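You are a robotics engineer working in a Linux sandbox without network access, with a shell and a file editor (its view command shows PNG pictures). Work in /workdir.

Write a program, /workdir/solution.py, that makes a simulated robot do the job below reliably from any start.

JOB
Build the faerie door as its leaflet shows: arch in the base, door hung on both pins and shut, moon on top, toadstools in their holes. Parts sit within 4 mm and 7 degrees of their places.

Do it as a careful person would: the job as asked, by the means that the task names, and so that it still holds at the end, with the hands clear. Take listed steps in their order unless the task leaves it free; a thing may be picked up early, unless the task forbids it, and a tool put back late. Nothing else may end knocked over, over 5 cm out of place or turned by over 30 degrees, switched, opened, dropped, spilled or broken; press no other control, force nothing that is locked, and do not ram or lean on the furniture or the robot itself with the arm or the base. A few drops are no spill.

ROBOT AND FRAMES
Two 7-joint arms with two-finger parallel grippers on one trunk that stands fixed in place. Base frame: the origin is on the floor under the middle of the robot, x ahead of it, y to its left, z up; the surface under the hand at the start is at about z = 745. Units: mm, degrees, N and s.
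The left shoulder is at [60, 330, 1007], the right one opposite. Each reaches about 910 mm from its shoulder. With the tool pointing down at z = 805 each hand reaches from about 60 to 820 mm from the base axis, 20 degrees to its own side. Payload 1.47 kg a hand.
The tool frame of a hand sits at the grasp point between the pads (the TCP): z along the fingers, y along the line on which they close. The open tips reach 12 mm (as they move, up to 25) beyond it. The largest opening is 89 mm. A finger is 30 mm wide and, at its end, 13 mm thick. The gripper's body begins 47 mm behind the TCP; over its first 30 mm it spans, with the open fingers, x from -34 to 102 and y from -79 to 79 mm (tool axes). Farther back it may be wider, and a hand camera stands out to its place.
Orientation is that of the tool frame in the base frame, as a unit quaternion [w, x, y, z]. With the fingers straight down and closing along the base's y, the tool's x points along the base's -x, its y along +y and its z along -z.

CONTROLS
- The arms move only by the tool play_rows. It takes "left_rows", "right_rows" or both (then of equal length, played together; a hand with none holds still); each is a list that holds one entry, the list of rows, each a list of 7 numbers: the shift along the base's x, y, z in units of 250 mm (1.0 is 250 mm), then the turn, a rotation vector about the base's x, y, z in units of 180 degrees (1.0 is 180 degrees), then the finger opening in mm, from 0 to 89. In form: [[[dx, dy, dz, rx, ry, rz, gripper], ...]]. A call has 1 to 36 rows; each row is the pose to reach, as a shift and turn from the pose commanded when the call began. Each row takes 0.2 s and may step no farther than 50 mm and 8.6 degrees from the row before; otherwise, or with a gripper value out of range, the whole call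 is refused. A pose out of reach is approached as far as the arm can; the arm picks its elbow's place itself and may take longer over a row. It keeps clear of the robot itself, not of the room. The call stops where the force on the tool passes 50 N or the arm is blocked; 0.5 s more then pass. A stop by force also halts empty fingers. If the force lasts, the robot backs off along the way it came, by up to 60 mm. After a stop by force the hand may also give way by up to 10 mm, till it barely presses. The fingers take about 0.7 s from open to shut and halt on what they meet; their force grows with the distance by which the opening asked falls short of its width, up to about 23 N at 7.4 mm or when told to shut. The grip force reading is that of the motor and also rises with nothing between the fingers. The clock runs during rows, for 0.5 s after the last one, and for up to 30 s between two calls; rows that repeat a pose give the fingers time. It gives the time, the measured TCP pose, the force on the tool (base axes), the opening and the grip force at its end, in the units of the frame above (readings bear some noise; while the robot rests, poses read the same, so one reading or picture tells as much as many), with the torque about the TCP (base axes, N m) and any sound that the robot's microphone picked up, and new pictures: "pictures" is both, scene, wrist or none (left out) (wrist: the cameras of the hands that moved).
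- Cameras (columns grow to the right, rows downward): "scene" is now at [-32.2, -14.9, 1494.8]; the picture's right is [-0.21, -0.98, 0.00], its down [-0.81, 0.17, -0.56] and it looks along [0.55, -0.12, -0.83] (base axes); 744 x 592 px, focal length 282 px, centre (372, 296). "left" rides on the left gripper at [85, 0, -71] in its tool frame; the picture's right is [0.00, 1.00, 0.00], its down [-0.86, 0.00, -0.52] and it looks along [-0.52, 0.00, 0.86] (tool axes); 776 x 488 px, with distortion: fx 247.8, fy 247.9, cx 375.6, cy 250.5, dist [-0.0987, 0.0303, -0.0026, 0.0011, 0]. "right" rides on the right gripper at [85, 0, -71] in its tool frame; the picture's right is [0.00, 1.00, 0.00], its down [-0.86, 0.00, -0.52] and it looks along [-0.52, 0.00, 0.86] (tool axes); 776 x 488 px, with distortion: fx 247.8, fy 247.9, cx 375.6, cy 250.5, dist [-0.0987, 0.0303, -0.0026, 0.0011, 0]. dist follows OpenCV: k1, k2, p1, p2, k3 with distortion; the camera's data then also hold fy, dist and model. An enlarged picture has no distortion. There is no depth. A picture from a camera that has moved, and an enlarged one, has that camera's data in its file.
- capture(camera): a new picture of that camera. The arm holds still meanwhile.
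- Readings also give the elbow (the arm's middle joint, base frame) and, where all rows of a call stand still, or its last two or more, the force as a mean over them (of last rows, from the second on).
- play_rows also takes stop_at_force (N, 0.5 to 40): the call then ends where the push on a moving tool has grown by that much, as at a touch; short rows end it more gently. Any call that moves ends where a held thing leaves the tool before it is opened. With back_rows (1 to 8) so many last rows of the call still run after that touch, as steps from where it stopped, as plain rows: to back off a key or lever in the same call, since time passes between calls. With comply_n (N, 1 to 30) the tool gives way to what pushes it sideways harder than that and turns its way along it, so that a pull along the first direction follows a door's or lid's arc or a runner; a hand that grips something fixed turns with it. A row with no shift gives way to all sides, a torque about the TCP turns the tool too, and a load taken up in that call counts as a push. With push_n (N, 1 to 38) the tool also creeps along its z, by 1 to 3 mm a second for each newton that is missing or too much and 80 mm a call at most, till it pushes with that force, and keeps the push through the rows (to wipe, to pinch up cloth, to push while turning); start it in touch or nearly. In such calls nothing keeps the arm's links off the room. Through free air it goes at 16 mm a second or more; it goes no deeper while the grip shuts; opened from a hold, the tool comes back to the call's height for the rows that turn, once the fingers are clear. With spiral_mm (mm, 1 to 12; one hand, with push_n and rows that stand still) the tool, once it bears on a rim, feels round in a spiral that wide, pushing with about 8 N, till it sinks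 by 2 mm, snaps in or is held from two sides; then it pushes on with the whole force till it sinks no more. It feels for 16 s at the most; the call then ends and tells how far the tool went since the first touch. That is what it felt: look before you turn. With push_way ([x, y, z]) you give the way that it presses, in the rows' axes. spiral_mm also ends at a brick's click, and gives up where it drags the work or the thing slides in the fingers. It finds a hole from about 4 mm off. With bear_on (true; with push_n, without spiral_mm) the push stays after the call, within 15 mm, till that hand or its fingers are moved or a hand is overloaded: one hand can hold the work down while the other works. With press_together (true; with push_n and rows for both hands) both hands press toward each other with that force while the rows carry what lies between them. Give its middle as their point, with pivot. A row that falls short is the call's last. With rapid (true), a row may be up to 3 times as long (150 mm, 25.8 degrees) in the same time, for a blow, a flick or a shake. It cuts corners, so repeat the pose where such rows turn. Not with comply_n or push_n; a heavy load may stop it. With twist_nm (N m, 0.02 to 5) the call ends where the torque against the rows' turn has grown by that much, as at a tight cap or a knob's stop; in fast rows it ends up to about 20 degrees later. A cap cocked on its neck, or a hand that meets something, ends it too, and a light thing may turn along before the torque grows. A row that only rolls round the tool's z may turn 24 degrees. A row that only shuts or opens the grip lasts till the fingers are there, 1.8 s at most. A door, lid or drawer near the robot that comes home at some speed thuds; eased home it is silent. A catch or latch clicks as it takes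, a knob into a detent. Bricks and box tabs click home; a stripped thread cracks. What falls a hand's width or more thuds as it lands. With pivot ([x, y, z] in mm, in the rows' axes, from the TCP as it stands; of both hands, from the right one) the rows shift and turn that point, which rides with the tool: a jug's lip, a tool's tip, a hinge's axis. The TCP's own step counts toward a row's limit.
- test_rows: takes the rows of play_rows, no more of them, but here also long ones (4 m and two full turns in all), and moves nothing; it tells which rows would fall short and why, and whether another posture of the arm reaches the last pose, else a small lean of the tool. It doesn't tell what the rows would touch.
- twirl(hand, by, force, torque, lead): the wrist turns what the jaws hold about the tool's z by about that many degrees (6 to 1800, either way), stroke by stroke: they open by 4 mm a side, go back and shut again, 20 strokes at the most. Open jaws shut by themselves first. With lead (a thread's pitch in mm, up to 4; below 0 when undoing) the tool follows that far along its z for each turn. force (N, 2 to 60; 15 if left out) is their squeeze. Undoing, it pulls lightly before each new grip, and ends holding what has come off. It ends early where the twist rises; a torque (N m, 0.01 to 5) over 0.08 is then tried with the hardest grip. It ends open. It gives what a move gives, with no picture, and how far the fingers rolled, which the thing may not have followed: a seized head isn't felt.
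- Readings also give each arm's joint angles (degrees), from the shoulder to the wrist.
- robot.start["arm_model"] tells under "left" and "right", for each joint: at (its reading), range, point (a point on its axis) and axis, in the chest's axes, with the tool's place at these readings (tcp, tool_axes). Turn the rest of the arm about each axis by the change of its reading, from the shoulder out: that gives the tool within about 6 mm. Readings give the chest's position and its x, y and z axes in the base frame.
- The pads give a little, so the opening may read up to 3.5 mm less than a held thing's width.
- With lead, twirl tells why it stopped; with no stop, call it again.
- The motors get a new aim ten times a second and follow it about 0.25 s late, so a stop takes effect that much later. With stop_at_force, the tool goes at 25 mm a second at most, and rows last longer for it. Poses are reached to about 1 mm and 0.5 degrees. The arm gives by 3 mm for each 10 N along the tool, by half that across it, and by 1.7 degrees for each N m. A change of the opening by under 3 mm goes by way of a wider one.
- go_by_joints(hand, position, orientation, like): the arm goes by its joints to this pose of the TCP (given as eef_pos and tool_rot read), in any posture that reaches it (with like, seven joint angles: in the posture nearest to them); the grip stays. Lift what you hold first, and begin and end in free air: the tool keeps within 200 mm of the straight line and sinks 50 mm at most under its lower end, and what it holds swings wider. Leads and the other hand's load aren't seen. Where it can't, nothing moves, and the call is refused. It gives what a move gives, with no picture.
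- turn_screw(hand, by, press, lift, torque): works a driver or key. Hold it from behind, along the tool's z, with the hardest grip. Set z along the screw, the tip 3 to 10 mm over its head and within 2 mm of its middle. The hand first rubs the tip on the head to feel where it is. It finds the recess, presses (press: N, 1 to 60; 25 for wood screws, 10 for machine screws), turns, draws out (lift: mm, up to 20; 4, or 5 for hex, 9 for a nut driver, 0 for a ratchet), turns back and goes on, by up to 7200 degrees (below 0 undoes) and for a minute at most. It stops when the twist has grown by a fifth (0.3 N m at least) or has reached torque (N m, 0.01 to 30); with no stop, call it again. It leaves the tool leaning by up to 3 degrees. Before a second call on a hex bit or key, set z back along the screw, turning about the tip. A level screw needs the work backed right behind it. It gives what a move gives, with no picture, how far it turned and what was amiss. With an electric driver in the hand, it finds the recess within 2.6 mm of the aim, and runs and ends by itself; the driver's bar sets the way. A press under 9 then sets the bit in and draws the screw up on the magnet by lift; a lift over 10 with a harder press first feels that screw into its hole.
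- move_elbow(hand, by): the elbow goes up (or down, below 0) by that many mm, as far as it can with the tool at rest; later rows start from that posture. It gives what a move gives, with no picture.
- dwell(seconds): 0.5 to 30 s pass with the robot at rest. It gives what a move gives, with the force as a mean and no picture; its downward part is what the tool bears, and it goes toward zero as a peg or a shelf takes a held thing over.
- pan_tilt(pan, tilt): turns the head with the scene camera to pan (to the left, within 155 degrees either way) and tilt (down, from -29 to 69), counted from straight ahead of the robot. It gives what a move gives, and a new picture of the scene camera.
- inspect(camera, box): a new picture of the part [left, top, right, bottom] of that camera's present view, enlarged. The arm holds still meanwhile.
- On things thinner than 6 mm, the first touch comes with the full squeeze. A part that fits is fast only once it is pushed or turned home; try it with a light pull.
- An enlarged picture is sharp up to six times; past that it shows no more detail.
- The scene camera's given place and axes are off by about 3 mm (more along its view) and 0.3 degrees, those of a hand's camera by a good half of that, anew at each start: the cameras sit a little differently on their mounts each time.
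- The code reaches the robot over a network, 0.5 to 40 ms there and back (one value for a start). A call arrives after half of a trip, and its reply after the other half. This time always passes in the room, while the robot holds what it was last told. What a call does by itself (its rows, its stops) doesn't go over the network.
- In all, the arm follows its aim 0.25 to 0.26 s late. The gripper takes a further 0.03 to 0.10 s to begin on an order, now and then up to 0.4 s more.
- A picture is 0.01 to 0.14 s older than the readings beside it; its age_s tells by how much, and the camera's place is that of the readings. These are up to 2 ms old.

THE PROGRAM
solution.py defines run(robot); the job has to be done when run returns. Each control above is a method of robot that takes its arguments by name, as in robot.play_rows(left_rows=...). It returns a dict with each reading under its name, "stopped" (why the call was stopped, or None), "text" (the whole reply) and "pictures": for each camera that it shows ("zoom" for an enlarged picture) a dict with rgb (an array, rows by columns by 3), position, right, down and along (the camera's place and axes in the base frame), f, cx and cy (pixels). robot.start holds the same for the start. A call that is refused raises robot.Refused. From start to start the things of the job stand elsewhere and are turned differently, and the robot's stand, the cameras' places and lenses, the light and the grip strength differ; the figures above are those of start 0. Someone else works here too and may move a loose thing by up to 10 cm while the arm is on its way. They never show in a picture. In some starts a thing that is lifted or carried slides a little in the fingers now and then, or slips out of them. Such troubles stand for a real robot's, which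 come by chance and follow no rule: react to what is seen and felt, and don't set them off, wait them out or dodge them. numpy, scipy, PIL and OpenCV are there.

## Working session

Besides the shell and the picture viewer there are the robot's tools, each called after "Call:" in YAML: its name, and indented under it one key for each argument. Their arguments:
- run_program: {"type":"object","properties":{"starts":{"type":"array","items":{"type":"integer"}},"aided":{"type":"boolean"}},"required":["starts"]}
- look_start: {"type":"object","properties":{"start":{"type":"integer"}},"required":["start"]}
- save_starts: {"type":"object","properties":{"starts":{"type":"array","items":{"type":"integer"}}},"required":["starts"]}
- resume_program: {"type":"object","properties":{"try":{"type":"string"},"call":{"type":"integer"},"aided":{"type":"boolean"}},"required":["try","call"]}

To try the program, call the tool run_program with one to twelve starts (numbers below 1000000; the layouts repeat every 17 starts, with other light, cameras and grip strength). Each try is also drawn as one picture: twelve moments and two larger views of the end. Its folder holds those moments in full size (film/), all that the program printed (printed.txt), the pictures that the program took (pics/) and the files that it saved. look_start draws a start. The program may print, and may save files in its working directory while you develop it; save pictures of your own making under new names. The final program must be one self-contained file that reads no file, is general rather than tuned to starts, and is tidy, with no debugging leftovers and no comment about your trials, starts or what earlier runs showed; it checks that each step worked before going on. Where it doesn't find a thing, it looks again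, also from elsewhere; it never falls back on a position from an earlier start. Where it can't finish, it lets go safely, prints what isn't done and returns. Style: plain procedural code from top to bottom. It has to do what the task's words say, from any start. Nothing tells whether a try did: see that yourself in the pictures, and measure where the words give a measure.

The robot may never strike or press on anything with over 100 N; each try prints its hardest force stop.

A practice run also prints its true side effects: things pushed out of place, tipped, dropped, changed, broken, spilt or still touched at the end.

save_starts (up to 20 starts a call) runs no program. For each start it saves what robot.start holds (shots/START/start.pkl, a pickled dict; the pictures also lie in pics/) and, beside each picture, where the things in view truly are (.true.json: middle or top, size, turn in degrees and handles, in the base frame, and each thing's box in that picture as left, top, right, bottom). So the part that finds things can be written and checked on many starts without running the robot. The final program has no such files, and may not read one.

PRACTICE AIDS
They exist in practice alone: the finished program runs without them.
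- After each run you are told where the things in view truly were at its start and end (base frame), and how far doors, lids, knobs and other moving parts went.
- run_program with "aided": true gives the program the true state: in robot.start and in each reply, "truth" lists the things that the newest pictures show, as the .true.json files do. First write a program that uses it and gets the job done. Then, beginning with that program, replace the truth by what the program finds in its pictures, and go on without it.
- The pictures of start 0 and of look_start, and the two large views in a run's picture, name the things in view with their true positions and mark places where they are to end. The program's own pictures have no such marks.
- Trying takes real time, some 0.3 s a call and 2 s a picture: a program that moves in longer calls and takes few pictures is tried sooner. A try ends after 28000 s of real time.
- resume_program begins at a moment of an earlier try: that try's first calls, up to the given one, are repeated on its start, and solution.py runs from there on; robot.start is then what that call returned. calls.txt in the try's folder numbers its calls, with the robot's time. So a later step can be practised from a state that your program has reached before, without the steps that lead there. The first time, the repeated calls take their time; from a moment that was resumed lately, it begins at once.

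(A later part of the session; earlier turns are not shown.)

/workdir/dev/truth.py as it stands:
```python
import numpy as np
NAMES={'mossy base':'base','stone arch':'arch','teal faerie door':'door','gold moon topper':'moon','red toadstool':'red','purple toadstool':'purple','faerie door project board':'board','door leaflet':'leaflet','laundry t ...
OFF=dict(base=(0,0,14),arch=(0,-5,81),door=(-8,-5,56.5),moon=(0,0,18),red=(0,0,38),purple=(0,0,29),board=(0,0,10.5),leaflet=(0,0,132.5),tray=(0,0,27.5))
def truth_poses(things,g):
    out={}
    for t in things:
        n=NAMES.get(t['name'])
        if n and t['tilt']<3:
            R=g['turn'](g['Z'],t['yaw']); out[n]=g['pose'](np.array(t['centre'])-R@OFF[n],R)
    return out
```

```bash
cd /workdir; cat dev/src/50_looking.py
```

```text
# ---------------------------------------------------------------- looking

PARTS = ('arch', 'door', 'moon', 'red', 'purple')
FREE = (20, 20, 20, 20, 20, 20)  # the doubt about a thing that may lie anyhow: along and about x, y and z
FLAT = (20, 20, 0.01, 0.002, 0.002, 10)  # the doubt about a thing that stands flat at a known height
FIXED = (0.001,) * 6
YAWS = dict(base=(-180, 180), board=(-175, -5), leaflet=(-125, -55), tray=(-110, -70))  # how each may be turned
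# The turn that leaves a part's outline much the same, and the paint that gives it away.
REVERSED = dict(arch=(pose(R=turn(Z, 180)), 'iron'), door=(pose(R=turn(Z, 180)), 'iron'),
                red=(pose(128 * Z, turn(X, 180)), 'cream'), purple=(pose(98 * Z, turn(X, 180)), 'cream'))
WHITE = {}  # for each camera: the table's colour
MOUNT = {}  # for each camera: its pose on the hand, or the correction of its given pose on the head


def camera_pose(picture):
    left, _, right = np.linalg.svd(np.array([picture['right'], picture['down'], picture['along']]).T)
    return pose(picture['position'], left @ right)


def camera_now(camera):
    return (STATE['scene'] if camera == 'scene' else tool(camera)) @ MOUNT[camera]


def robot_parts():
    """The hands and the links of the arms, which may hide things."""
    parts = [(hand_shape(round(STATE[hand + '_grip_width'])), tool(hand)) for hand in HANDS]
    for hand in HANDS:
        top, elbow, wrist = forward(hand, joints(hand))[1][[1, 3, 5]]
        for a, b in ((elbow, top), (wrist, elbow)):
            parts.append((ARM_LINK, pose(a, turn(unit(np.cross(Z, b - a)), angle(Z, b - a)))))
    return parts


def photograph(camera, points, margin=15):
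    """An enlarged picture of the points, with some mm around them; a camera's first one takes in more of the table."""
    lens, margin = STATE['robot'].start['pictures'][camera], margin + 25 * (camera not in WHITE)
    local = apply(inverse(camera_now(camera)), points)
    depth = np.maximum(local[:, 2:], 40)
    flat = np.vstack([(local[:, :2] + side * margin) / depth for side in (-1, 1)]).clip(-1.3, 1.3)
    k1, k2 = lens.get('dist', (0, 0))[:2]
    r2 = (flat ** 2).sum(axis=1, keepdims=True)
    size = np.array(lens['rgb'].shape[1::-1])
    pixels = (flat * (1 + k1 * r2 + k2 * r2 ** 2) * lens['f'] + (lens['cx'], lens['cy'])).clip(0, size)
    half = size / 2 * np.clip((np.ptp(pixels, axis=0) / size).max(), 1 / 6, 1)
    centre = np.clip((pixels.min(axis=0) + pixels.max(axis=0)) / 2, half, size - half)
    box = np.rint([*(centre - half), *(centre + half)]).astype(int).tolist()
    picture = command('inspect', camera=camera, box=box)['pictures']['zoom']
    shot = dict(rgb=cv2.GaussianBlur(np.float32(picture['rgb']), (0, 0), 0.8), f=picture['f'], maps={},
                camera=camera_now(camera), centre=np.array([picture['cx'], picture['cy']]) - 0.5, hands=robot_parts())
    if camera not in WHITE:
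        WHITE[camera] = table_colour(shot)
    shot['rgb'] /= WHITE[camera]
    return shot


def table_colour(shot):
    """The table's colour in a picture: the greyest beside the board, and of that the half least like wood."""
    grid = apply(WORLD['table'], list(product(range(-450, 451, 10), range(-220, 221, 10), (0,))))
    grid = grid[framed(shot, project(shot, grid)[0])]
    covers = [(SHAPES[name], WORLD[name]) for name in ('board', 'base') if name in WORLD] + shot['hands']
    bare = grid[~hidden(grid, shot['camera'][:3, 3], covers)]
    u, v = np.rint(project(shot, bare if len(bare) > 30 else grid)[0]).astype(int).T
    colours = shot['rgb'][v, u] + 1
    greyness = colours.min(axis=1) / colours.max(axis=1)
    colours = colours[greyness >= min(0.7, np.percentile(greyness, 85))]
    warmth = colours[:, 0] / colours[:, 2]
    colours = colours[warmth <= np.median(warmth)]
    return np.median(colours[colours.sum(axis=1) >= np.percentile(colours.sum(axis=1), 30)], axis=0)


def corners(name, T=None):
    return apply(WORLD[name] if T is None else T, SHAPES[name]['corners'])


def note(name, T):
    """Keeps a thing's newly measured pose. The parts seated on it have moved along."""
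    for part in PARTS:
        if homes(part)[0]['host'] == name and at_home(part):
            note(part, T @ inverse(WORLD[name]) @ WORLD[part])
    WORLD[name] = T


def things_beside(name):
    return [n for n in WORLD if n != name and n not in ZONES]


def in_hand(name):
    return any(name == held for held, _ in HELD.values())


def in_the_way(name, supports=True):
    """The other things that may hide some of this one."""
    names = PARTS + (('base', 'board') if supports else ())
    return ([(SHAPES[n], WORLD[n]) for n in names if n != name and n in WORLD]
            + [(SHAPES[n], tool(hand) @ G) for hand, (n, G) in HELD.items() if n != name])


def viewpoint(hand, middle, distance, sights, name=None, lean=10):
    """Takes the hand to where its camera sees the middle from a new side. Gives whether it could."""
    lens, now, options = MOUNT[hand][:3, 3], joints(hand), []
    spot = lens + distance * np.array([-0.36, 0, 0.93])
    probes = apply(WORLD[name], painted(SHAPES[name])[:60, :3]) if name in WORLD else middle[None]
    for yaw, tilt, back in product(range(0, 360, 30), (-15, 0, 15, 30, 45), (0, 50, 110)):
        R = turn(Z, yaw) @ DOWN @ turn(Y, -tilt)
        T = pose(middle - R @ (spot + back * unit(spot - lens)), R)
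        sight = unit(apply(T, lens) - middle)
        sameness = max([0] + [45 - angle(sight, earlier) for earlier in sights])
        options.append((sameness + 0.15 * back + 0.4 * abs(tilt - lean), T, sight))
    options.sort(key=lambda option: option[0])
    scored = []
    for cost, T, sight in options:
        if scored and cost > min(score[0] for score in scored) and len(scored) > 5:
            break
        q = posture(hand, T)
        if q is not None and room(hand, T, q, 89, HELD.get(hand)) > 12:
            covered = hidden(probes, apply(T, lens), in_the_way(name, False)).mean()
            scored.append((cost + 0.05 * abs(q - now).max() + 60 * covered, T, sight))
    for _, T, sight in sorted(scored, key=lambda score: score[0])[:4]:
        if travel(hand, T):
            sights.append(sight)
            return True
    return False


def views(hand, name, leans, margin=20):
    """Pictures of a thing from several sides."""
    shape, sights = SHAPES[name], []
    middle, distance = apply(WORLD[name], shape['middle']), 165 + 0.9 * shape['radius']
    return [photograph(hand, corners(name), margin) for lean in leans
            if viewpoint(hand, middle, distance, sights, name, lean)]


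def nearest_hand(point):
    """The hand to look with: the one that is out already, unless the point is far from it."""
    def cost(hand):
        distance = np.linalg.norm((point - shoulder(hand))[:2])
        return max(distance, 600) + 0.1 * distance + 60 * parked(hand)
    return min(HANDS, key=cost)


def close_views(name, leans=(10, 10), margin=20):
    """Like views, with the nearest hand, or with the other where that one finds no way."""
    hand = nearest_hand(WORLD[name][:3, 3])
    return views(hand, name, leans, margin) or views(other_hand(hand), name, leans, margin)


def best_of(*found):
    """The surest of some (pose, sureness) pairs."""
    return max(found, key=lambda candidate: candidate[1])


def measure(name, T, shots, reaches=(6, 3, 1.5, 1), doubt=FREE, axes=np.eye(3)):
    """Fits a thing to pictures. Gives its pose, and from 0 to 1 how sure it is that the thing is there."""
    others = in_the_way(name)
    T, met, _ = fit(SHAPES[name], T, shots, reaches, doubt, axes, others)
    return T, met * min(1, colour_share(SHAPES[name], T, shots, others, SHAPES[name]['paint']) / 0.7)


def measure_part(name, T, shots, reaches=(6, 3, 1.5, 1)):
    """Like measure, but where a part looks much the same turned round, it finds out which way round it is."""
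    if name not in REVERSED:
        return measure(name, T, shots, reaches, FLAT if name == 'base' else FREE)
    reverse, paint = REVERSED[name]
    found = [measure(name, guess, shots, reaches) for guess in (T, T @ reverse)]
    signs = [0.5 * colour_share(SHAPES[name], T, shots, in_the_way(name), PAINTS.index(paint)) + 0.3 * rests(name, T)
             for T, _ in found]
    return found[np.argmax([sure + sign for (_, sure), sign in zip(found, signs)])]


def measure_host(host, shots):
    """Sees whether a thing that parts go into is still in its place, and just where. The arch may lean."""
    leans, rocking = ((-5, 0, 5), 0.3) if host == 'arch' else ((), 0.01)
    doubt, found = (1, 1, 0.15, rocking, rocking, 0.5), []
    for guess in [WORLD[host]] + [upright(WORLD[host]) @ pose(R=turn(X, lean)) for lean in leans]:
        if all(sure < 0.5 for _, sure in found):
            found += [measure(host, guess, shots, reaches, doubt) for reaches in ((3, 2, 1), (10, 6, 3, 2, 1))]
    T, sure = best_of(*found)
    if sure > 0.25:
        note(host, T)
    return sure > 0.25


def check_host(name, shots):
    """If a part is near its seat, measures its host and sets the pictures right by it."""
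    home = homes(name)[0] if name in PARTS else None
    if home and home['host'] in WORLD and np.linalg.norm((WORLD[name] - raised(home, 0))[:3, 3]) < 100:
        if measure_host(home['host'], shots):
            for shot in shots:
                align(shot, home['host'], (3, 1.5, 1), 0.5)


def align(shot, name, reaches, doubt):
    """Corrects a picture's camera by a thing whose pose is known. Gives the correction and the share of edges met."""
    _, met, correction = fit(SHAPES[name], WORLD[name], [shot], reaches, FIXED, others=in_the_way(name), mount=doubt)
    shot['camera'] = shot['camera'] @ correction
    return correction, met


def rests(name, T):
    """Whether a part at T would be borne, and sink into nothing that is surely there but its own seat."""
    points, home = apply(T, SHAPES[name]['points']), homes(name)[0]
    gap = {n: least_gap(SHAPES[n], WORLD[n], points) for n in ('table', *things_beside(name))}
    allowed = dict(table=6, leaflet=8, base=5, **{n: 5 for n in PARTS[:PARTS.index(name)] if at_home(n)})
    if home['host'] in WORLD and np.linalg.norm((T - raised(home, -home['depth']))[:3, 3]) < 15:
        allowed[home['host']] = 30
    return (in_hand(name) or min(gap.values()) < 8) and all(gap.get(n, 0) > -mm for n, mm in allowed.items())


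def search(name, shots, points):
    """The likeliest pose of a part near any of the points, however it lies, and how sure that is."""
    shape, others, found = SHAPES[name], in_the_way(name, False), [(None, 0)]
    skin = shape['skin'][shape['skin'][:, 6] == shape['paint'], :3]
    if 'leaflet' in WORLD:
        points = points[gaps(SHAPES['leaflet'], apply(inverse(WORLD['leaflet']), points)) > 6]
    for spot in colour_spots(shape, shots, points, others, 5):
        Rs = Rotation.from_quat(RANDOM.normal(size=(1500, 4))).as_matrix()
        ps = spot - np.einsum('nij,nj->ni', Rs, RANDOM.choice(skin, len(Rs)))
        for guess, _ in climb(shape, Rs, ps, shots, others):
            T, sure = measure_part(name, guess, shots, (8, 4, 2, 1.5))
            found.append((T, sure * (1 if rests(name, T) else 0.4)))
        if max(sure for _, sure in found) > 0.5:
            break
    return best_of(*found)


def search_flat(name, shots, z, region):
    """The likeliest pose of a thing that stands flat at height z, and how sure that is."""
    yaws = YAWS[name]
    Rs = np.array([turn(Z, yaw) for yaw in RANDOM.uniform(*yaws, 2500)])
    ps = RANDOM.uniform((*region[0], z), (*region[1], z), (len(Rs), 3))
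    found = []
    for guess, score in climb(SHAPES[name], Rs, ps, shots, in_the_way(name, False), np.array([X, Y]), np.array([Z])):
        for spin in (0, 180):
            T = guess @ pose(R=turn(Z, spin))
            if yaws[0] <= np.degrees(np.arctan2(T[1, 0], T[0, 0])) <= yaws[1]:
                T, sure = measure(name, T, shots, (16, 8, 4, 2), FLAT)
                found.append((T, sure * min(1, max(score, 0) / 0.6)))
    return best_of(*found, (None, 0))


def search_furniture(name, shots):
    """The board lies on the table and the base on the board; the leaflet stands behind them."""
    x, _, z = WORLD['table'][:3, 3]
    near, far = (x + 150, x + 450) if name == 'leaflet' else (280, 800)
    return search_flat(name, shots, z + 9 * (name == 'base'), ((near, -480), (far, 480)))


def grid_around(T, half_width, half_depth, step=8):
    """Points over the table around a pose."""
    xs, ys = np.arange(-half_width, half_width + 1, step), np.arange(-half_depth, half_depth + 1, step)
    return apply(T, list(product(xs, ys, (6, 16, 35, 60, 80, 120))))


def set_board(T):
    WORLD.update(board=T, table=T, clutter=pose(T[:3, 3]))


def scene_picture(pan, tilt):
    """Both arms out of the way, and the table as the head sees it."""
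    for hand in HANDS:
        park(hand)
    STATE['scene'] = camera_pose(command('pan_tilt', pan=pan, tilt=tilt)['pictures']['scene'])
    return photograph('scene', apply(WORLD['table'], list(product((-450, 450), (-250, 380), (0, 220)))), 0)


def find_furniture():
    """The board, the base and the leaflet, roughly, from the head; it looks again where it is in doubt."""
    best = dict(board=0.15, base=0.15, leaflet=0.15)
    for pan, tilt in ((0, 52), (-12, 47), (12, 56)):
        shots = [scene_picture(pan, tilt)]
        for name in best:
            T, sure = search_furniture(name, shots)
            if sure > best[name]:
                WORLD[name], best[name] = T, sure
                if name == 'board':
                    set_board(T)
        if min(best.values()) > 0.3:
            break
    if 'board' not in WORLD or 'base' not in WORLD:
        raise Setback('the board or the base is not to be seen')


def calibration_views(hand):
    """Pictures of the base at several turns and leans of the hand, and the base's pose that suits them all."""
    for _ in range(3):
        shots, doubt = views(hand, 'base', (0, 35, 0, 35)), (20, 20, 20, 0.005, 0.005, 20)
        T, _, correction = fit(SHAPES['base'], WORLD['base'], shots, (16, 8, 4, 2, 1.5, 1), doubt, mount=1)
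        corrected = [dict(shot, camera=shot['camera'] @ correction) for shot in shots]
        if len(shots) > 2 and min(measure('base', T, [shot], (1.5,), FIXED)[1] for shot in corrected) > 0.25:
            WORLD['base'] = T
            return shots, T
        WHITE.pop(hand, None)
        find_furniture()
    raise Setback(f'the {hand} camera does not see the base')


def calibrate():
    """Finds how each camera sits on its hand, and the height of the board."""
    expected, near = WORLD['base'][2, 3], nearest_hand(WORLD['base'][:3, 3])
    seen = {hand: calibration_views(hand) for hand in (near, other_hand(near))}
    height = np.median([expected] + [T[2, 3] for _, T in seen.values()])
    for hand, (shots, T) in seen.items():
        level = shifted(T, Z * (height - T[2, 3]))
        WORLD['base'], _, correction = fit(SHAPES['base'], level, shots, (16, 8, 4, 2, 1.5, 1), FLAT, mount=1)
        MOUNT[hand] = MOUNT[hand] @ correction
    set_board(shifted(WORLD['board'], Z * (height - 9 - WORLD['board'][2, 3])))


def overview(hand):
    """Wide pictures of the board and the table around it, from above and from other sides each time."""
    shots, sights = [], [turn(Z, RANDOM.uniform(0, 360)) @ turn(Y, 20) @ Z]
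    for x in (-120, 120, 0):
        middle = apply(WORLD['board'], (x, 0, 20))
        if viewpoint(hand, middle, 340, sights, lean=0):
            area = apply(WORLD['board'], list(product((x - 230, x + 230), (-220, 220), (0,))))
            shots.append(photograph(hand, area, 0))
    return shots


def confirm_furniture(name, shots):
    """Measures the board, the base or the leaflet where it was last seen, or else searches for it."""
    T, sure = measure(name, WORLD[name], shots, (16, 8, 4, 2), FLAT) if name in WORLD else (None, 0)
    if sure < 0.3:
        T, sure = best_of((T, sure), search_furniture(name, shots))
    if sure > 0.2:
        note(name, T)


def find_parts(shots):
    """Confirms each part where it was last seen, or else searches the whole table for it."""
    for name in ('door', 'red', 'purple', 'moon', 'arch'):
        if in_hand(name):
            continue
        T, sure = measure(name, WORLD[name], shots, (8, 4, 2, 1.5)) if name in WORLD else (None, 0)
        if sure < 0.4:
            T, sure = best_of((T, sure), search(name, shots, grid_around(WORLD['board'], 400, 300)))
        if sure > 0.15:
            note(name, T)


def find_tray():
    """Measures the tray, for work close to it; while in doubt, it adds pictures from other sides."""
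    x, y, z = WORLD['tray'][:3, 3]
    rim, sights, shots, found = apply(WORLD['tray'], (-115, 0, 55)), [], [], [(WORLD['tray'], 0.12)]
    while len(found) < 4 and best_of(*found)[1] < 0.2:
        shots += [photograph('right', corners('tray'), 70) for _ in range(2) if viewpoint('right', rim, 330, sights)]
        found.append(search_flat('tray', shots, z, ((x - 90, y - 130), (x + 90, y + 50))) if shots else (None, 0))
    WORLD['tray'] = best_of(*found)[0]
    WORLD['wall'] = pose(Y * min(0, WORLD['tray'][1, 3] + 430))  # the wall is no nearer than the tray's far side


def survey():
    """Looks over the whole table from a safe height."""
    for hand in HANDS:
        go_up(hand)
    WORLD['unknown'] = WORLD['table']
    shots = overview(nearest_hand(WORLD['board'][:3, 3]))
    del WORLD['unknown']
    for name in ('base', 'board'):
        confirm_furniture(name, shots)
    set_board(WORLD['board'])
    scene = scene_picture(RANDOM.uniform(-8, 8), 52)
    MOUNT['scene'] = MOUNT['scene'] @ align(scene, 'base', (16, 8, 4, 2), 1.5)[0]
    confirm_furniture('leaflet', [scene])
    find_parts(shots + [scene])


def locate(name):
    """Measures a thing from close by; if it is not where it was, looks around it and then over the whole table.

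    Gives whether it was found.
    """
    for _ in range(7):
        if name in WORLD:
            before, loose, shots = WORLD[name], name in PARTS and not at_home(name), close_views(name)
            if shots:
                check_host(name, shots)
            T, sure = measure_part(name, WORLD[name], shots) if shots else (None, 0)
            if sure < 0.45 and shots and name in PARTS:
                ground = pose((*apply(before, SHAPES[name]['middle'])[:2], WORLD['table'][2, 3]))
                T, sure = best_of((T, sure), search(name, shots, grid_around(ground, 100, 100, 5)))
            if sure > 0.3:
                note(name, T)
                if len(shots) > 1 and np.linalg.norm((corners(name) - corners(name, before)).mean(axis=0)) < 25:
                    return True
                if loose:
                    continue
        survey()
    print(f'The {name} is not to be found.')
    return False
```

```bash
cd /workdir; ls runs/033_start115 runs/033_start115/film; tail -40 runs/033_start115/calls.txt; cat runs/033_start115/printed.txt; cat dev/off.py; cat /tmp/p.py
```

```text
runs/033_start115:
calls.txt
film
film.png
pics
printed.txt
solution.py

runs/033_start115/film:
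00_0s.png
01_39s.png
02_71s.png
03_117s.png
04_188s.png
05_233s.png
06_324s.png
07_400s.png
08_554s.png
09_746s.png
10_833s.png
11_961s.png
384 855.0 s play_rows
385 857.5 s play_rows
386 858.2 s play_rows
387 858.9 s play_rows
388 859.6 s play_rows
389 861.7 s play_rows
390 864.5 s play_rows
391 864.5 s inspect
392 864.5 s inspect
393 864.5 s inspect
394 881.6 s play_rows
395 895.6 s play_rows
396 896.9 s play_rows
397 896.9 s inspect
398 897.0 s inspect
399 897.0 s inspect
400 897.1 s inspect
401 898.9 s play_rows
402 899.6 s play_rows
403 900.3 s play_rows
404 904.0 s play_rows
405 904.0 s inspect
406 904.0 s inspect
407 904.0 s inspect
408 906.2 s play_rows
409 908.6 s play_rows
410 913.9 s play_rows
411 913.9 s inspect
412 919.5 s play_rows
413 919.5 s inspect
414 928.1 s play_rows
415 934.2 s play_rows
416 934.2 s inspect
417 942.3 s play_rows
418 948.4 s play_rows
419 948.4 s inspect
420 954.9 s play_rows
421 954.9 s inspect
422 956.9 s play_rows
423 960.9 s go_by_joints
arch: the arch left the fingers
arch: the arch left the fingers
arch: the arch left the fingers
moon: the moon left the fingers
The faerie door is built.
"""offline helpers"""
import sys,pickle,glob,time
sys.path.insert(0,'/workdir/dev')
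exec(''.join(open(f).read() for f in sorted(glob.glob('/workdir/dev/src/[123]*.py'))))
from truth import *
np.set_printoptions(suppress=True,precision=2,linewidth=170)
def qT(pr): return pose(pr[0],pr[1])
def white_of(p):
    s=mk(p,np.ones(3))
    g=np.array([(x,y,745) for x in range(250,650,10) for y in range(-400,400,10)],float)
    px=project(s,g)[0];px=px[framed(s,px)].round().astype(int);v=s['rgb'][px[:,1],px[:,0]]
    v=v[v.min(1)>.75*v.max(1)];return np.median(v[v.sum(1)>np.percentile(v.sum(1),40)],0)
def mk(p,white,cal=np.eye(4)):
    C=np.array([p['right'],p['down'],p['along']]).T;u,_,vt=np.linalg.svd(C)
    hands=[]
    if 'L' in p: hands=[(hand_shape(round(p['wl'])),qT(p['L'])),(hand_shape(round(p['wr'])),qT(p['R']))]
    return dict(rgb=cv2.GaussianBlur(p['rgb'].astype('f4'),(0,0),0.8)/np.float32(white),camera=pose(p['position'],u@vt)@cal,f=p['f'],centre=np.array([p['cx'],p['cy']])-.5,maps={},hands=hands)
def show(shot,items,scale=1,others=(),crop=False):
    im=(np.clip(shot['rgb']*.7,0,1)**.75*255).astype('u1')[...,::-1].copy()
    im=cv2.resize(im,None,fx=scale,fy=scale,interpolation=cv2.INTER_CUBIC);allp=[]
    for shape,T in items:
        m=match_edges(shape,T,shot,1.5,others)
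        if not m: continue
        miss,w,pts,_=misfits(m,T,.6)
        px=(project(shot,pts)[0]+.5)*scale-.5;allp.append(px)
        for (u,v),ww,b in zip(px,w,m['border']):
            cv2.circle(im,(int(u*8),int(v*8)),8,((0,255,0) if ww>.25 else (0,0,255)) if b else (255,160,0),-1,cv2.LINE_AA,3)
    if crop and allp:
        p=np.vstack(allp);a=np.maximum(p.min(0)-15,0).astype(int);b=(p.max(0)+15).astype(int);im=im[a[1]:b[1],a[0]:b[0]]
    return im
def sheet(ims,cols,out='/tmp/a.png',w=600,h=450):
    M=np.zeros((h*((len(ims)+cols-1)//cols),w*cols,3),'u1')
    for k,i in enumerate(ims):
        s=min(w/i.shape[1],h/i.shape[0]);i=cv2.resize(i,(int(i.shape[1]*s),int(i.shape[0]*s)),interpolation=cv2.INTER_AREA if s<1 else cv2.INTER_CUBIC)
        M[h*(k//cols):h*(k//cols)+i.shape[0],w*(k%cols):w*(k%cols)+i.shape[1]]=i
    cv2.imwrite(out,M)
def desc(T): return f"{T[:3,3].round(1)} rv{turn_vector(T[:3,:3]).round(1)}"
def load7(s):
    import json
    d=pickle.load(open(f'/workdir/runs/007_start{s}/out.pkl','rb'))
    W={'scene':white_of(d['scenez']),'left':white_of(d['L10']),'right':white_of(d['R-10'])}
    th=sum([json.load(open(f'/workdir/shots/{s}/pics/000_{c}.true.json'))['things'] for c in ('scene','left','right')],[])
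    return d,W,truth_poses(th,globals())
def find_flat(name,shots,z,yaws,others=()):
    shape=SHAPES[name];n=1500
    Rs=Rotation.from_euler('z',RANDOM.uniform(*yaws,(n,1)),degrees=True).as_matrix()
    ps=np.c_[RANDOM.uniform(300,900 if name=='leaflet' else 700,n),RANDOM.uniform(-400,400,n),np.full(n,z)]
    out=[]
    for T,sc in climb(shape,Rs,ps,shots,others,np.array([X,Y]),np.array([Z])):
        for Tw in (T,T@pose(R=turn(Z,180)))[:1+(name=='base')]:
            F,q,_=fit(shape,Tw,shots,(16,8,4,2),(20,20,.3,.03,.03,10),others=others);out.append((q*sc,sc,q,F))
    return sorted(out,key=lambda o:-o[0])
def load(run,n):
    d=pickle.load(open(f'/workdir/runs/{run}'+f'/shots/{n}.pkl','rb'))
    raw=cv2.imdecode(d['jpg'],1)
    al=glob.glob(f'/workdir/runs/{run}/shots/{n}.align')
    if al: d['camera']=d['camera']@pickle.load(open(al[0],'rb'))
    d.update(rgb=cv2.GaussianBlur(np.float32(raw),(0,0),0.8)/d['white'],maps={},tools=[T for _,T in d['hands']],hands=[(hand_shape(w),T) for w,T in d['hands']]+[(ARM_LINK,T) for T in d.get('links',[])],n=n,raw=raw)
    return d
def fits(run):
    f=open(f'/workdir/runs/{run}'+'/fits.pkl','rb');out=[]
    while 1:
        try: out.append(pickle.load(f))
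        except EOFError: return out
import sys,cv2,glob,numpy as np
run=sys.argv[1];ims=[]
for n in sys.argv[2:]:
    f=glob.glob(f'/workdir/runs/{run}/pics/{int(n):03d}_*.png')[0];im=cv2.imread(f);cv2.putText(im,n,(5,30),0,1,(0,255,255),2);ims.append(im)
cols=3 if len(ims)<=9 else 4;w=1560//cols;h=w*2//3
M=np.zeros((h*((len(ims)+cols-1)//cols),w*cols,3),'u1')
for k,i in enumerate(ims):
    s=min(w/i.shape[1],h/i.shape[0]);i=cv2.resize(i,(int(i.shape[1]*s),int(i.shape[0]*s)),interpolation=cv2.INTER_AREA)
    M[h*(k//cols):h*(k//cols)+i.shape[0],w*(k%cols):w*(k%cols)+i.shape[1]]=i
cv2.imwrite('/tmp/a.png',M)
```

View /workdir/runs/033_start115/film.png

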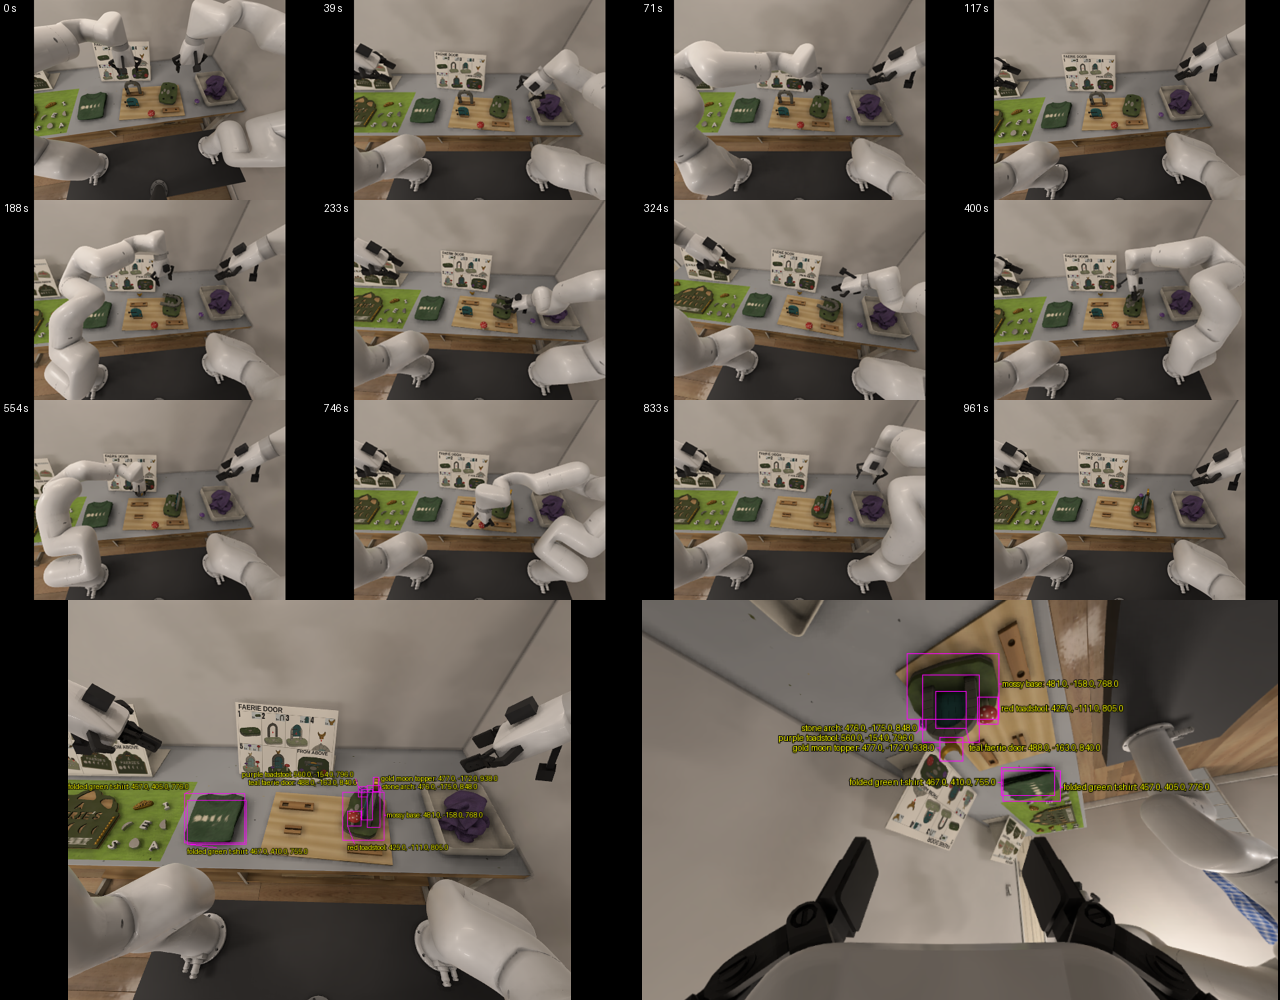

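```bash
cd /workdir; cat dev/src/20_shapes.py; sed -n 1,120p dev/src/60_planning.py; ls runs/033_start115/pics | tail -30
```

```text
# In a part's own frame x points to the right, y to the back and z up from its foot.
HINGE_ON_ARCH = np.array([-47.0, -16.45, 18])
HINGE_ON_DOOR = np.array([-47.1, -4.1, 0])


def arch_shape():
    x, y, _ = HINGE_ON_ARCH
    outer, inner = ([(r, 0), *arc(0, 94.3, r, 0, 180, 14), (-r, 0)] for r in (56, 34.1))
    solids = band(outer, inner, 8, 1, 'stone')
    solids += [block((-8.8, 8.8), (-8, 8), (148, 153), 'stone'), block((-2.4, 2.4), (-2.4, 2.4), (153, 161.5), 'iron')]
    for ledge, tip in ((36, 47.1), (86, 101.2)):
        solids += [block((x - 4.4, x + 4.4), (y - 4.3, -8), (ledge - 4.3, ledge), 'iron'),
                   lathe(x, y, [(1.9, ledge), (1.9, tip - 2), (0.7, tip)], 'iron', 8)]
    return make_shape(solids)


def door_shape():
    x, y, _ = HINGE_ON_DOOR
    solids = [slab([(-37, 0), (37, 0), *arc(0, 76, 37, 0, 180, 12)], (-2.9, 2.9), 'teal')]
    for z in (22, 72):
        solids += [block((x + 4, 8), (-5, -2.9), (z - 3, z + 3), 'iron'),
                   lathe(x, y, [(5.95, z - 4), (5.95, z + 4)], 'iron')]
    knob = lathe(27.1, 48, [(5, 9), (5, 12), (3, 13)], 'gold', 12)['hull'].points
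    return make_shape(solids + [solid(knob @ turn(X, 90).T, 'gold')], step=1.5, skin_step=2)


def moon_shape():
    solids = band(arc(0, 29.85, 20.05, 164, 376, 14), arc(0, 39.1, 18.4, 189, 351, 14), 5.5, 0.8, 'gold')
    return make_shape(solids + [block((-8.95, 8.95), (-6.95, 6.95), (0, 10.9), 'gold')], step=1, skin_step=2)


def toadstool_shape(paint, radius, stem, neck, rim, top):
    cap = [(0.93 * radius, neck), *arc(0, rim, (radius, top - rim), 0, 78, 6), (0.1, top)]
    stalk = [(stem - 0.8, 0), (stem, 0.8), (stem, neck)]
    shape = make_shape([lathe(0, 0, cap, paint, 24), lathe(0, 0, stalk, 'cream', 12)], step=1.5, skin_step=2.5)
    return dict(shape, round=True)


def base_shape():
    left = [(-49.7, -65.8), (-82.6, -57.2), (-89, -51.5), (-100.7, -11.6), (-96.1, 37.7), (-91.2, 46.2), (-71, 63)]
    right = [(51.8, -66.7), (86.6, -54), (91.1, -47.5), (99.9, -8), (94.6, 40.8), (92, 47.3), (70, 63.9)]
    solids = [solid([(k * x, k * y, z) for x, y in half + [(0, -61.8), (0, 68)] for k, z in layers], paint)
              for paint, layers in (('moss', ((1, 13), (1, 27), (0.985, 28))), ('plain', ((1, 0), (1, 13))))
              for half in (left, right)]
    holes = [oblong(-45, 32, 23.2, 17.3), oblong(45, 32, 23.2, 17.3), arc(-73.9, -28, 5.8), arc(68, -26, 7.6)]
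    stones = [arc(-0.1, -2, (22.9, 12.7), sides=9), arc(-12.1, -29.9, (16.1, 8.95), sides=9),
              arc(13.9, -45.9, (13.4, 7.45), sides=9)]
    patches = [e for hole in holes for e in patch(hole, 27.2, 'moss')]
    patches += [e for stone in stones for e in patch(stone, 28.8, 'moss')]
    return make_shape(solids, patches, step=3, skin_step=8)


def board_shape():
    racks = [((-198, -62), (53, 87)), ((-158, -96.5), (-56, -43.7)), ((-158, -96.5), (-36.4, -24.3)),
             ((75, 195), (-112, -78.4))]
    solids = [block((-230, 230), (-140, 140), (0, 9), 'wood')] + [block(xs, ys, (9, 21), 'wood') for xs, ys in racks]
    holes = [arc(100, -95.2, 7.8), arc(170, -95.2, 5.9)]
    shape = make_shape(solids, [e for hole in holes for e in patch(hole, 21, 'wood')], step=5, skin_step=16)
    around = [(x, y, 0, *Z, PAINTS.index('table')) for x in range(-275, 276, 10) for y in range(-185, 186, 10)
              if abs(x) > 235 or abs(y) > 145]
    return dict(shape, skin=RANDOM.permutation(np.vstack([shape['skin'], around])), backdrop=True)


def leaflet_shape():
    """The leaning sheet on its stand, with its darkest prints."""
    sheet = pose((0, -91, 2), turn(X, -27))
    prints = [((-192, -105), (180, 208)), ((62, 188), (22, 106)), ((-75, 22), (16, 46)), ((-55, -6), (46, 104)),
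              ((35, 68), (192, 230))]
    solids = [slab([(-210, 0), (210, 0), (-210, 298), (210, 298)], (0, 4), 'paper')]
    solids += [block(us, (-0.3, 0), vs, 'ink') for us, vs in prints]
    solids = [solid(apply(sheet, piece['hull'].points), PAINTS[piece['paint']]) for piece in solids]
    stand = solid([(x, y, z) for x in (-205, 205) for y, z in ((-86, 0), (97, 0), (46, 255))])
    shape = make_shape(solids + [stand], step=8, skin_step=12)
    front = shape['skin'][shape['skin'][:, 3:6] @ sheet[:3, 1] < -0.9]
    ink = front[front[:, 6] == PAINTS.index('ink')]
    return dict(shape, skin=RANDOM.permutation(np.vstack([front] + [ink] * 4)))


def tray_shape():
    """The laundry tray, and the shirt heaped in it."""
    tub = [(x, y, z) for inset, z in ((10, 0), (0, 55)) for x, y in oblong(0, 0, 230 - inset, 300 - inset)]
    shirt = lathe(8, 8, [(92, 55), (80, 85), (45, 115)], 'purple')
    shape = make_shape([solid(tub, 'cream'), shirt], step=8, skin_step=14)
    return dict(shape, edges=shape['edges'][shape['edges'][:, 15] == shape['paint']])


SHAPES = dict(arch=arch_shape(), door=door_shape(), moon=moon_shape(), base=base_shape(), board=board_shape(),
              red=toadstool_shape('red', 24, 7, 58.3, 62.7, 76),
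              purple=toadstool_shape('purple', 18, 5.2, 44.6, 48, 58.3), leaflet=leaflet_shape(), tray=tray_shape())
ARM_LINK = make_shape([lathe(0, 0, [(65, -50), (65, 400)], 'plain', 8)], step=500, skin_step=200)

# Room to keep out of. The table, the clutter to the left of the board and the space over things not yet found are
# placed by the board, and the wall by the tray; the bounds (the far left, the robot's stands) are in the base frame.
ZONES = dict(table=[block((-900, 900), (-900, 900), (-300, 0))], unknown=[block((-330, 330), (-600, 600), (0, 190))],
             clutter=[block((-300, 300), (325, 900), (0, 55))], wall=[block((-500, 1500), (-900, -540), (0, 2000))],
             bounds=[block((-500, 1500), (540, 900), (0, 2000))]
             + [lathe(x, y, [(r, 0), (r, top)], 'plain', 8)
                for x, y, r, top in ((60, 330, 85, 1100), (60, -330, 85, 1100), (-20, 0, 70, 1600))])
SHAPES.update({name: make_shape(solids, step=500, skin_step=200) for name, solids in ZONES.items()})


def fingertip(opening):
    """How far the fingertips reach beyond the TCP; they swing on links."""
    return np.sqrt(55 ** 2 - (opening / 2 - 9) ** 2) - 30.3


@lru_cache(maxsize=None)
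def hand_shape(opening):
    """Fingers, links, body, wrist and camera, in the tool frame."""
    tip, solids = fingertip(opening), []
    for side in (-1, 1):
        y = side * (opening / 2 + np.array([0, 6, 13, 16, 31]))
        pad = [(-16, tip - 40), (16, tip - 40), (16, tip - 2.5), (13.5, tip), (-13.5, tip), (-16, tip - 2.5)]
        solids += [slab(pad, y[[0, 1]], 'plain'), block((-10, 10), y[[1, 2]], (tip - 40, tip - 7)),
                   solid([(x, v, tip + z) for x in (-15, 15) for v, z in
                          ((y[0], -40), (y[3], -40), (y[4], -60), (y[4], -68), (y[0], -68))])]
    solids += [block((-32, 34), (-54, 54), (-150, -47)), block((-9, 9), (-86, 86), (-100, -43)),
               block((-60, -32), (-20, 20), (-150, -78)), lathe(0, 0, [(48, -250), (48, -150)], 'plain', 8),
               slab([(70, -74), (98, -61), (108, -88), (34, -140), (34, -110)], (-15, 15), 'plain')]
    return make_shape(solids, step=6, skin_step=14)




# ---------------------------------------------------------------- choosing grasps and places

# Ways to hold each part: the middle between the pads, the closing axis, the width, how far the tips best reach
# past the middle, how far the hand may lean about that axis from over the part's top, and a cost.
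GRIPS = dict(arch=[((0, 0, 139), Y, 16, 24, 40, 0), ((45, 0, 65), X, 22, 9, 180, 10),
                   ((-45, 0, 62), X, 22, 9, 180, 15)],
             door=[((0, 0, 98), Y, 6, 18, 40, 0), ((0, 0, 47), X, 74, 6, 180, 10)],
             moon=[((0, 0, 7), Y, 14, 4, 120, 0), ((0, 0, 22), Y, 11, 10, 180, 6), ((0, 0, 30), X, 40, 18, 180, 6)],
             red=[((0, 0, 62.7), X, 48, 16, 180, 0), ((0, 0, 34), X, 14, 8, 180, 15)],
             purple=[((0, 0, 48), X, 36, 16, 180, 0), ((0, 0, 22), X, 10.4, 7, 180, 15)])
# The turns from upright at which each part lies still, or sinks onto its side when let go.
LYING = dict(arch=[-90 * X, 86 * X], door=[-90 * X, 90 * X], moon=[-92 * X, 92 * X, 66 * Y, -66 * Y],
             red=[74 * X, 90 * X], purple=[74 * X, 90 * X])


@lru_cache(maxsize=None)
def grasps(name):
    """All tool poses in a part's frame that put enough of the pads on it."""
    found, skin = [], SHAPES[name]['skin']
    for grip, (middle, axis, width, best_depth, most_lean, cost) in enumerate(GRIPS[name]):
        side, tip = (skin[:, :3] - middle) @ axis, fingertip(width)
        touch = (abs(abs(side) - width / 2) < 0.8) & (np.sign(side) * (skin[:, 3:6] @ axis) > 0.8)
        leans, depths, variants = range(-most_lean, most_lean + 1, 10), range(best_depth, -7, -2), []
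        for lean, depth, aside in product(leans, depths, (0, -5, 5, -9, 9, -13, 13)):
            R = turn(axis, lean) @ np.array([np.cross(axis, -Z), axis, -Z]).T
            T = pose(middle + R @ (aside, 0, depth - tip), R)
            x, _, z = apply(inverse(T), skin[touch, :3]).T
            covered = ((abs(x) < 15) & (z < tip - 0.7) & (z > tip - 37)).sum()
            variants.append((T, covered, lean, 0.3 * (best_depth - depth + abs(aside))))
        most = max(covered for _, covered, _, _ in variants)
        for (T, covered, lean, penalty), spin in product(variants, (0, 180)):
            T = T @ pose(R=turn(Z, spin))
            hinges_unseen = name in ('arch', 'door') and T[0, 0] > 0.5
            if covered > (0.08 if name == 'door' and grip else 0.25) * most:
                found.append(dict(T=T, width=width, kind=(grip, lean, spin),
                                  cost=cost + penalty + 30 * (1 - covered / most) + 12 * hinges_unseen))
    return sorted(found, key=lambda grasp: grasp['cost'])


def hung(degrees):
    """The door on its pins and opened so far, in the arch's frame."""
    return pose(HINGE_ON_ARCH, turn(Z, -degrees)) @ pose(-HINGE_ON_DOOR)


def berth(host, seat, depth, aside=(0, 0, 0), cost=0):
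    """A part's seat in a host's frame. It is lowered by depth, after coming in from aside."""
    return dict(host=host, seat=seat, depth=depth, aside=np.array(aside, float), cost=cost)


def homes(name):
    """Where the leaflet has each part."""
    if name == 'arch':
        return [berth('base', pose((0, 32, 13.7)), 14.3)]
    if name == 'door':
        return [berth('arch', hung(a), 15.5, (0, -20, 0), 0.1 * abs(a - 70)) for a in range(50, 111, 10)]
    if name == 'moon':
        return [berth('arch', pose((0, 0, 153), turn(Z, spin)), 8.5) for spin in (0, 180)]
    hole = (68, -26, 13) if name == 'red' else (-73.9, -28, 13)
    return [berth('base', pose(hole, turn(Z, spin)), 15) for spin in range(0, 360, 20)]


def surroundings(name):
    """Points on all the things but this one."""
    return np.vstack([apply(WORLD[n], SHAPES[n]['points']) for n in things_beside(name)])


def openness(name, spots):
    """How far each of some level spots is from the other things that rise over it; tall things count as nearer."""
    taken = surroundings(name) - spots[0, 2] * Z
    taken = taken[taken[:, 2] > 3]
    return (np.linalg.norm(spots[:, None, :2] - taken[:, :2], axis=2) - 0.3 * taken[:, 2]).min(axis=1)


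def on_board(name, lean):
    """The roomiest spots on the board for a part that leans so, best with its top towards the robot."""
    R, spots = turn(lean), np.array(list(product(range(-170, 171, 34), range(-100, 101, 25), (9,))))
    middle, lowest = R @ SHAPES[name]['middle'], (SHAPES[name]['corners'] @ R.T)[:, 2].min()
    clear = openness(name, apply(WORLD['board'], spots))
    return [berth('board', pose(spots[i], turn(Z, spin)) @ pose((-middle[0], -middle[1], -lowest), R), 0,
                  cost=0.15 * (clear.max() - clear[i]) + 6 * (1 + (turn(Z, spin) @ R)[1, 2]))
            for i in np.argsort(-clear)[:10] for spin in range(0, 360, 30)]


def stands(name):
    """Where a part can stand upright, to be taken anew."""
    if name == 'moon':
        return on_board(name, 0 * X)
    spot = dict(arch=(-130, 70, 9), door=(-130, -40, 9), red=(100, -95.2, 9), purple=(170, -95.2, 9))[name]
    spins = range(0, 360, 20 if 'round' in SHAPES[name] else 180)
    return [berth('board', pose(spot, turn(Z, spin)), 12) for spin in spins]


def beds(name, T):
    """Where a part can lie: a list of places for each way of lying, the least turn from T first."""
    leans = sorted(LYING[name], key=lambda lean: angle(turn(lean)[2], T[2, :3]))
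    return [on_board(name, lean) for lean in leans]


def raised(goal, height, aside=0):
    """A part's pose at a height over the mouth of its seat."""
    return WORLD[goal['host']] @ shifted(goal['seat'], Z * (goal['depth'] + height) + aside * goal['aside'])


def freed(name, T):
    """Where a part is lifted to first: up, and the door also out from over the pins."""
    near_pins = (name == 'door' and 'arch' in WORLD
                 and np.linalg.norm(apply(T, HINGE_ON_DOOR) - apply(WORLD['arch'], HINGE_ON_ARCH)) < 25)
    return shifted(T, 25 * Z - (20 * WORLD['arch'][:3, 1] if near_pins else 0))


def clear_of(name, grasp):
    """The tool's pose in the part's frame when drawn back till the fingers are clear of it."""
    x, _, z = apply(inverse(grasp), SHAPES[name]['points']).T
    return grasp @ pose((0, 0, z[abs(x) < 25].min() - 45))


def opened(width):
    return min(89, width + 14)
435_zoom.json
435_zoom.png
436_zoom.json
436_zoom.png
437_zoom.json
437_zoom.png
442_zoom.json
442_zoom.png
443_zoom.json
443_zoom.png
444_zoom.json
444_zoom.png
445_zoom.json
445_zoom.png
450_zoom.json
450_zoom.png
451_zoom.json
451_zoom.png
452_zoom.json
452_zoom.png
456_zoom.json
456_zoom.png
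458_zoom.json
458_zoom.png
462_zoom.json
462_zoom.png
465_zoom.json
465_zoom.png
467_zoom.json
467_zoom.png
```

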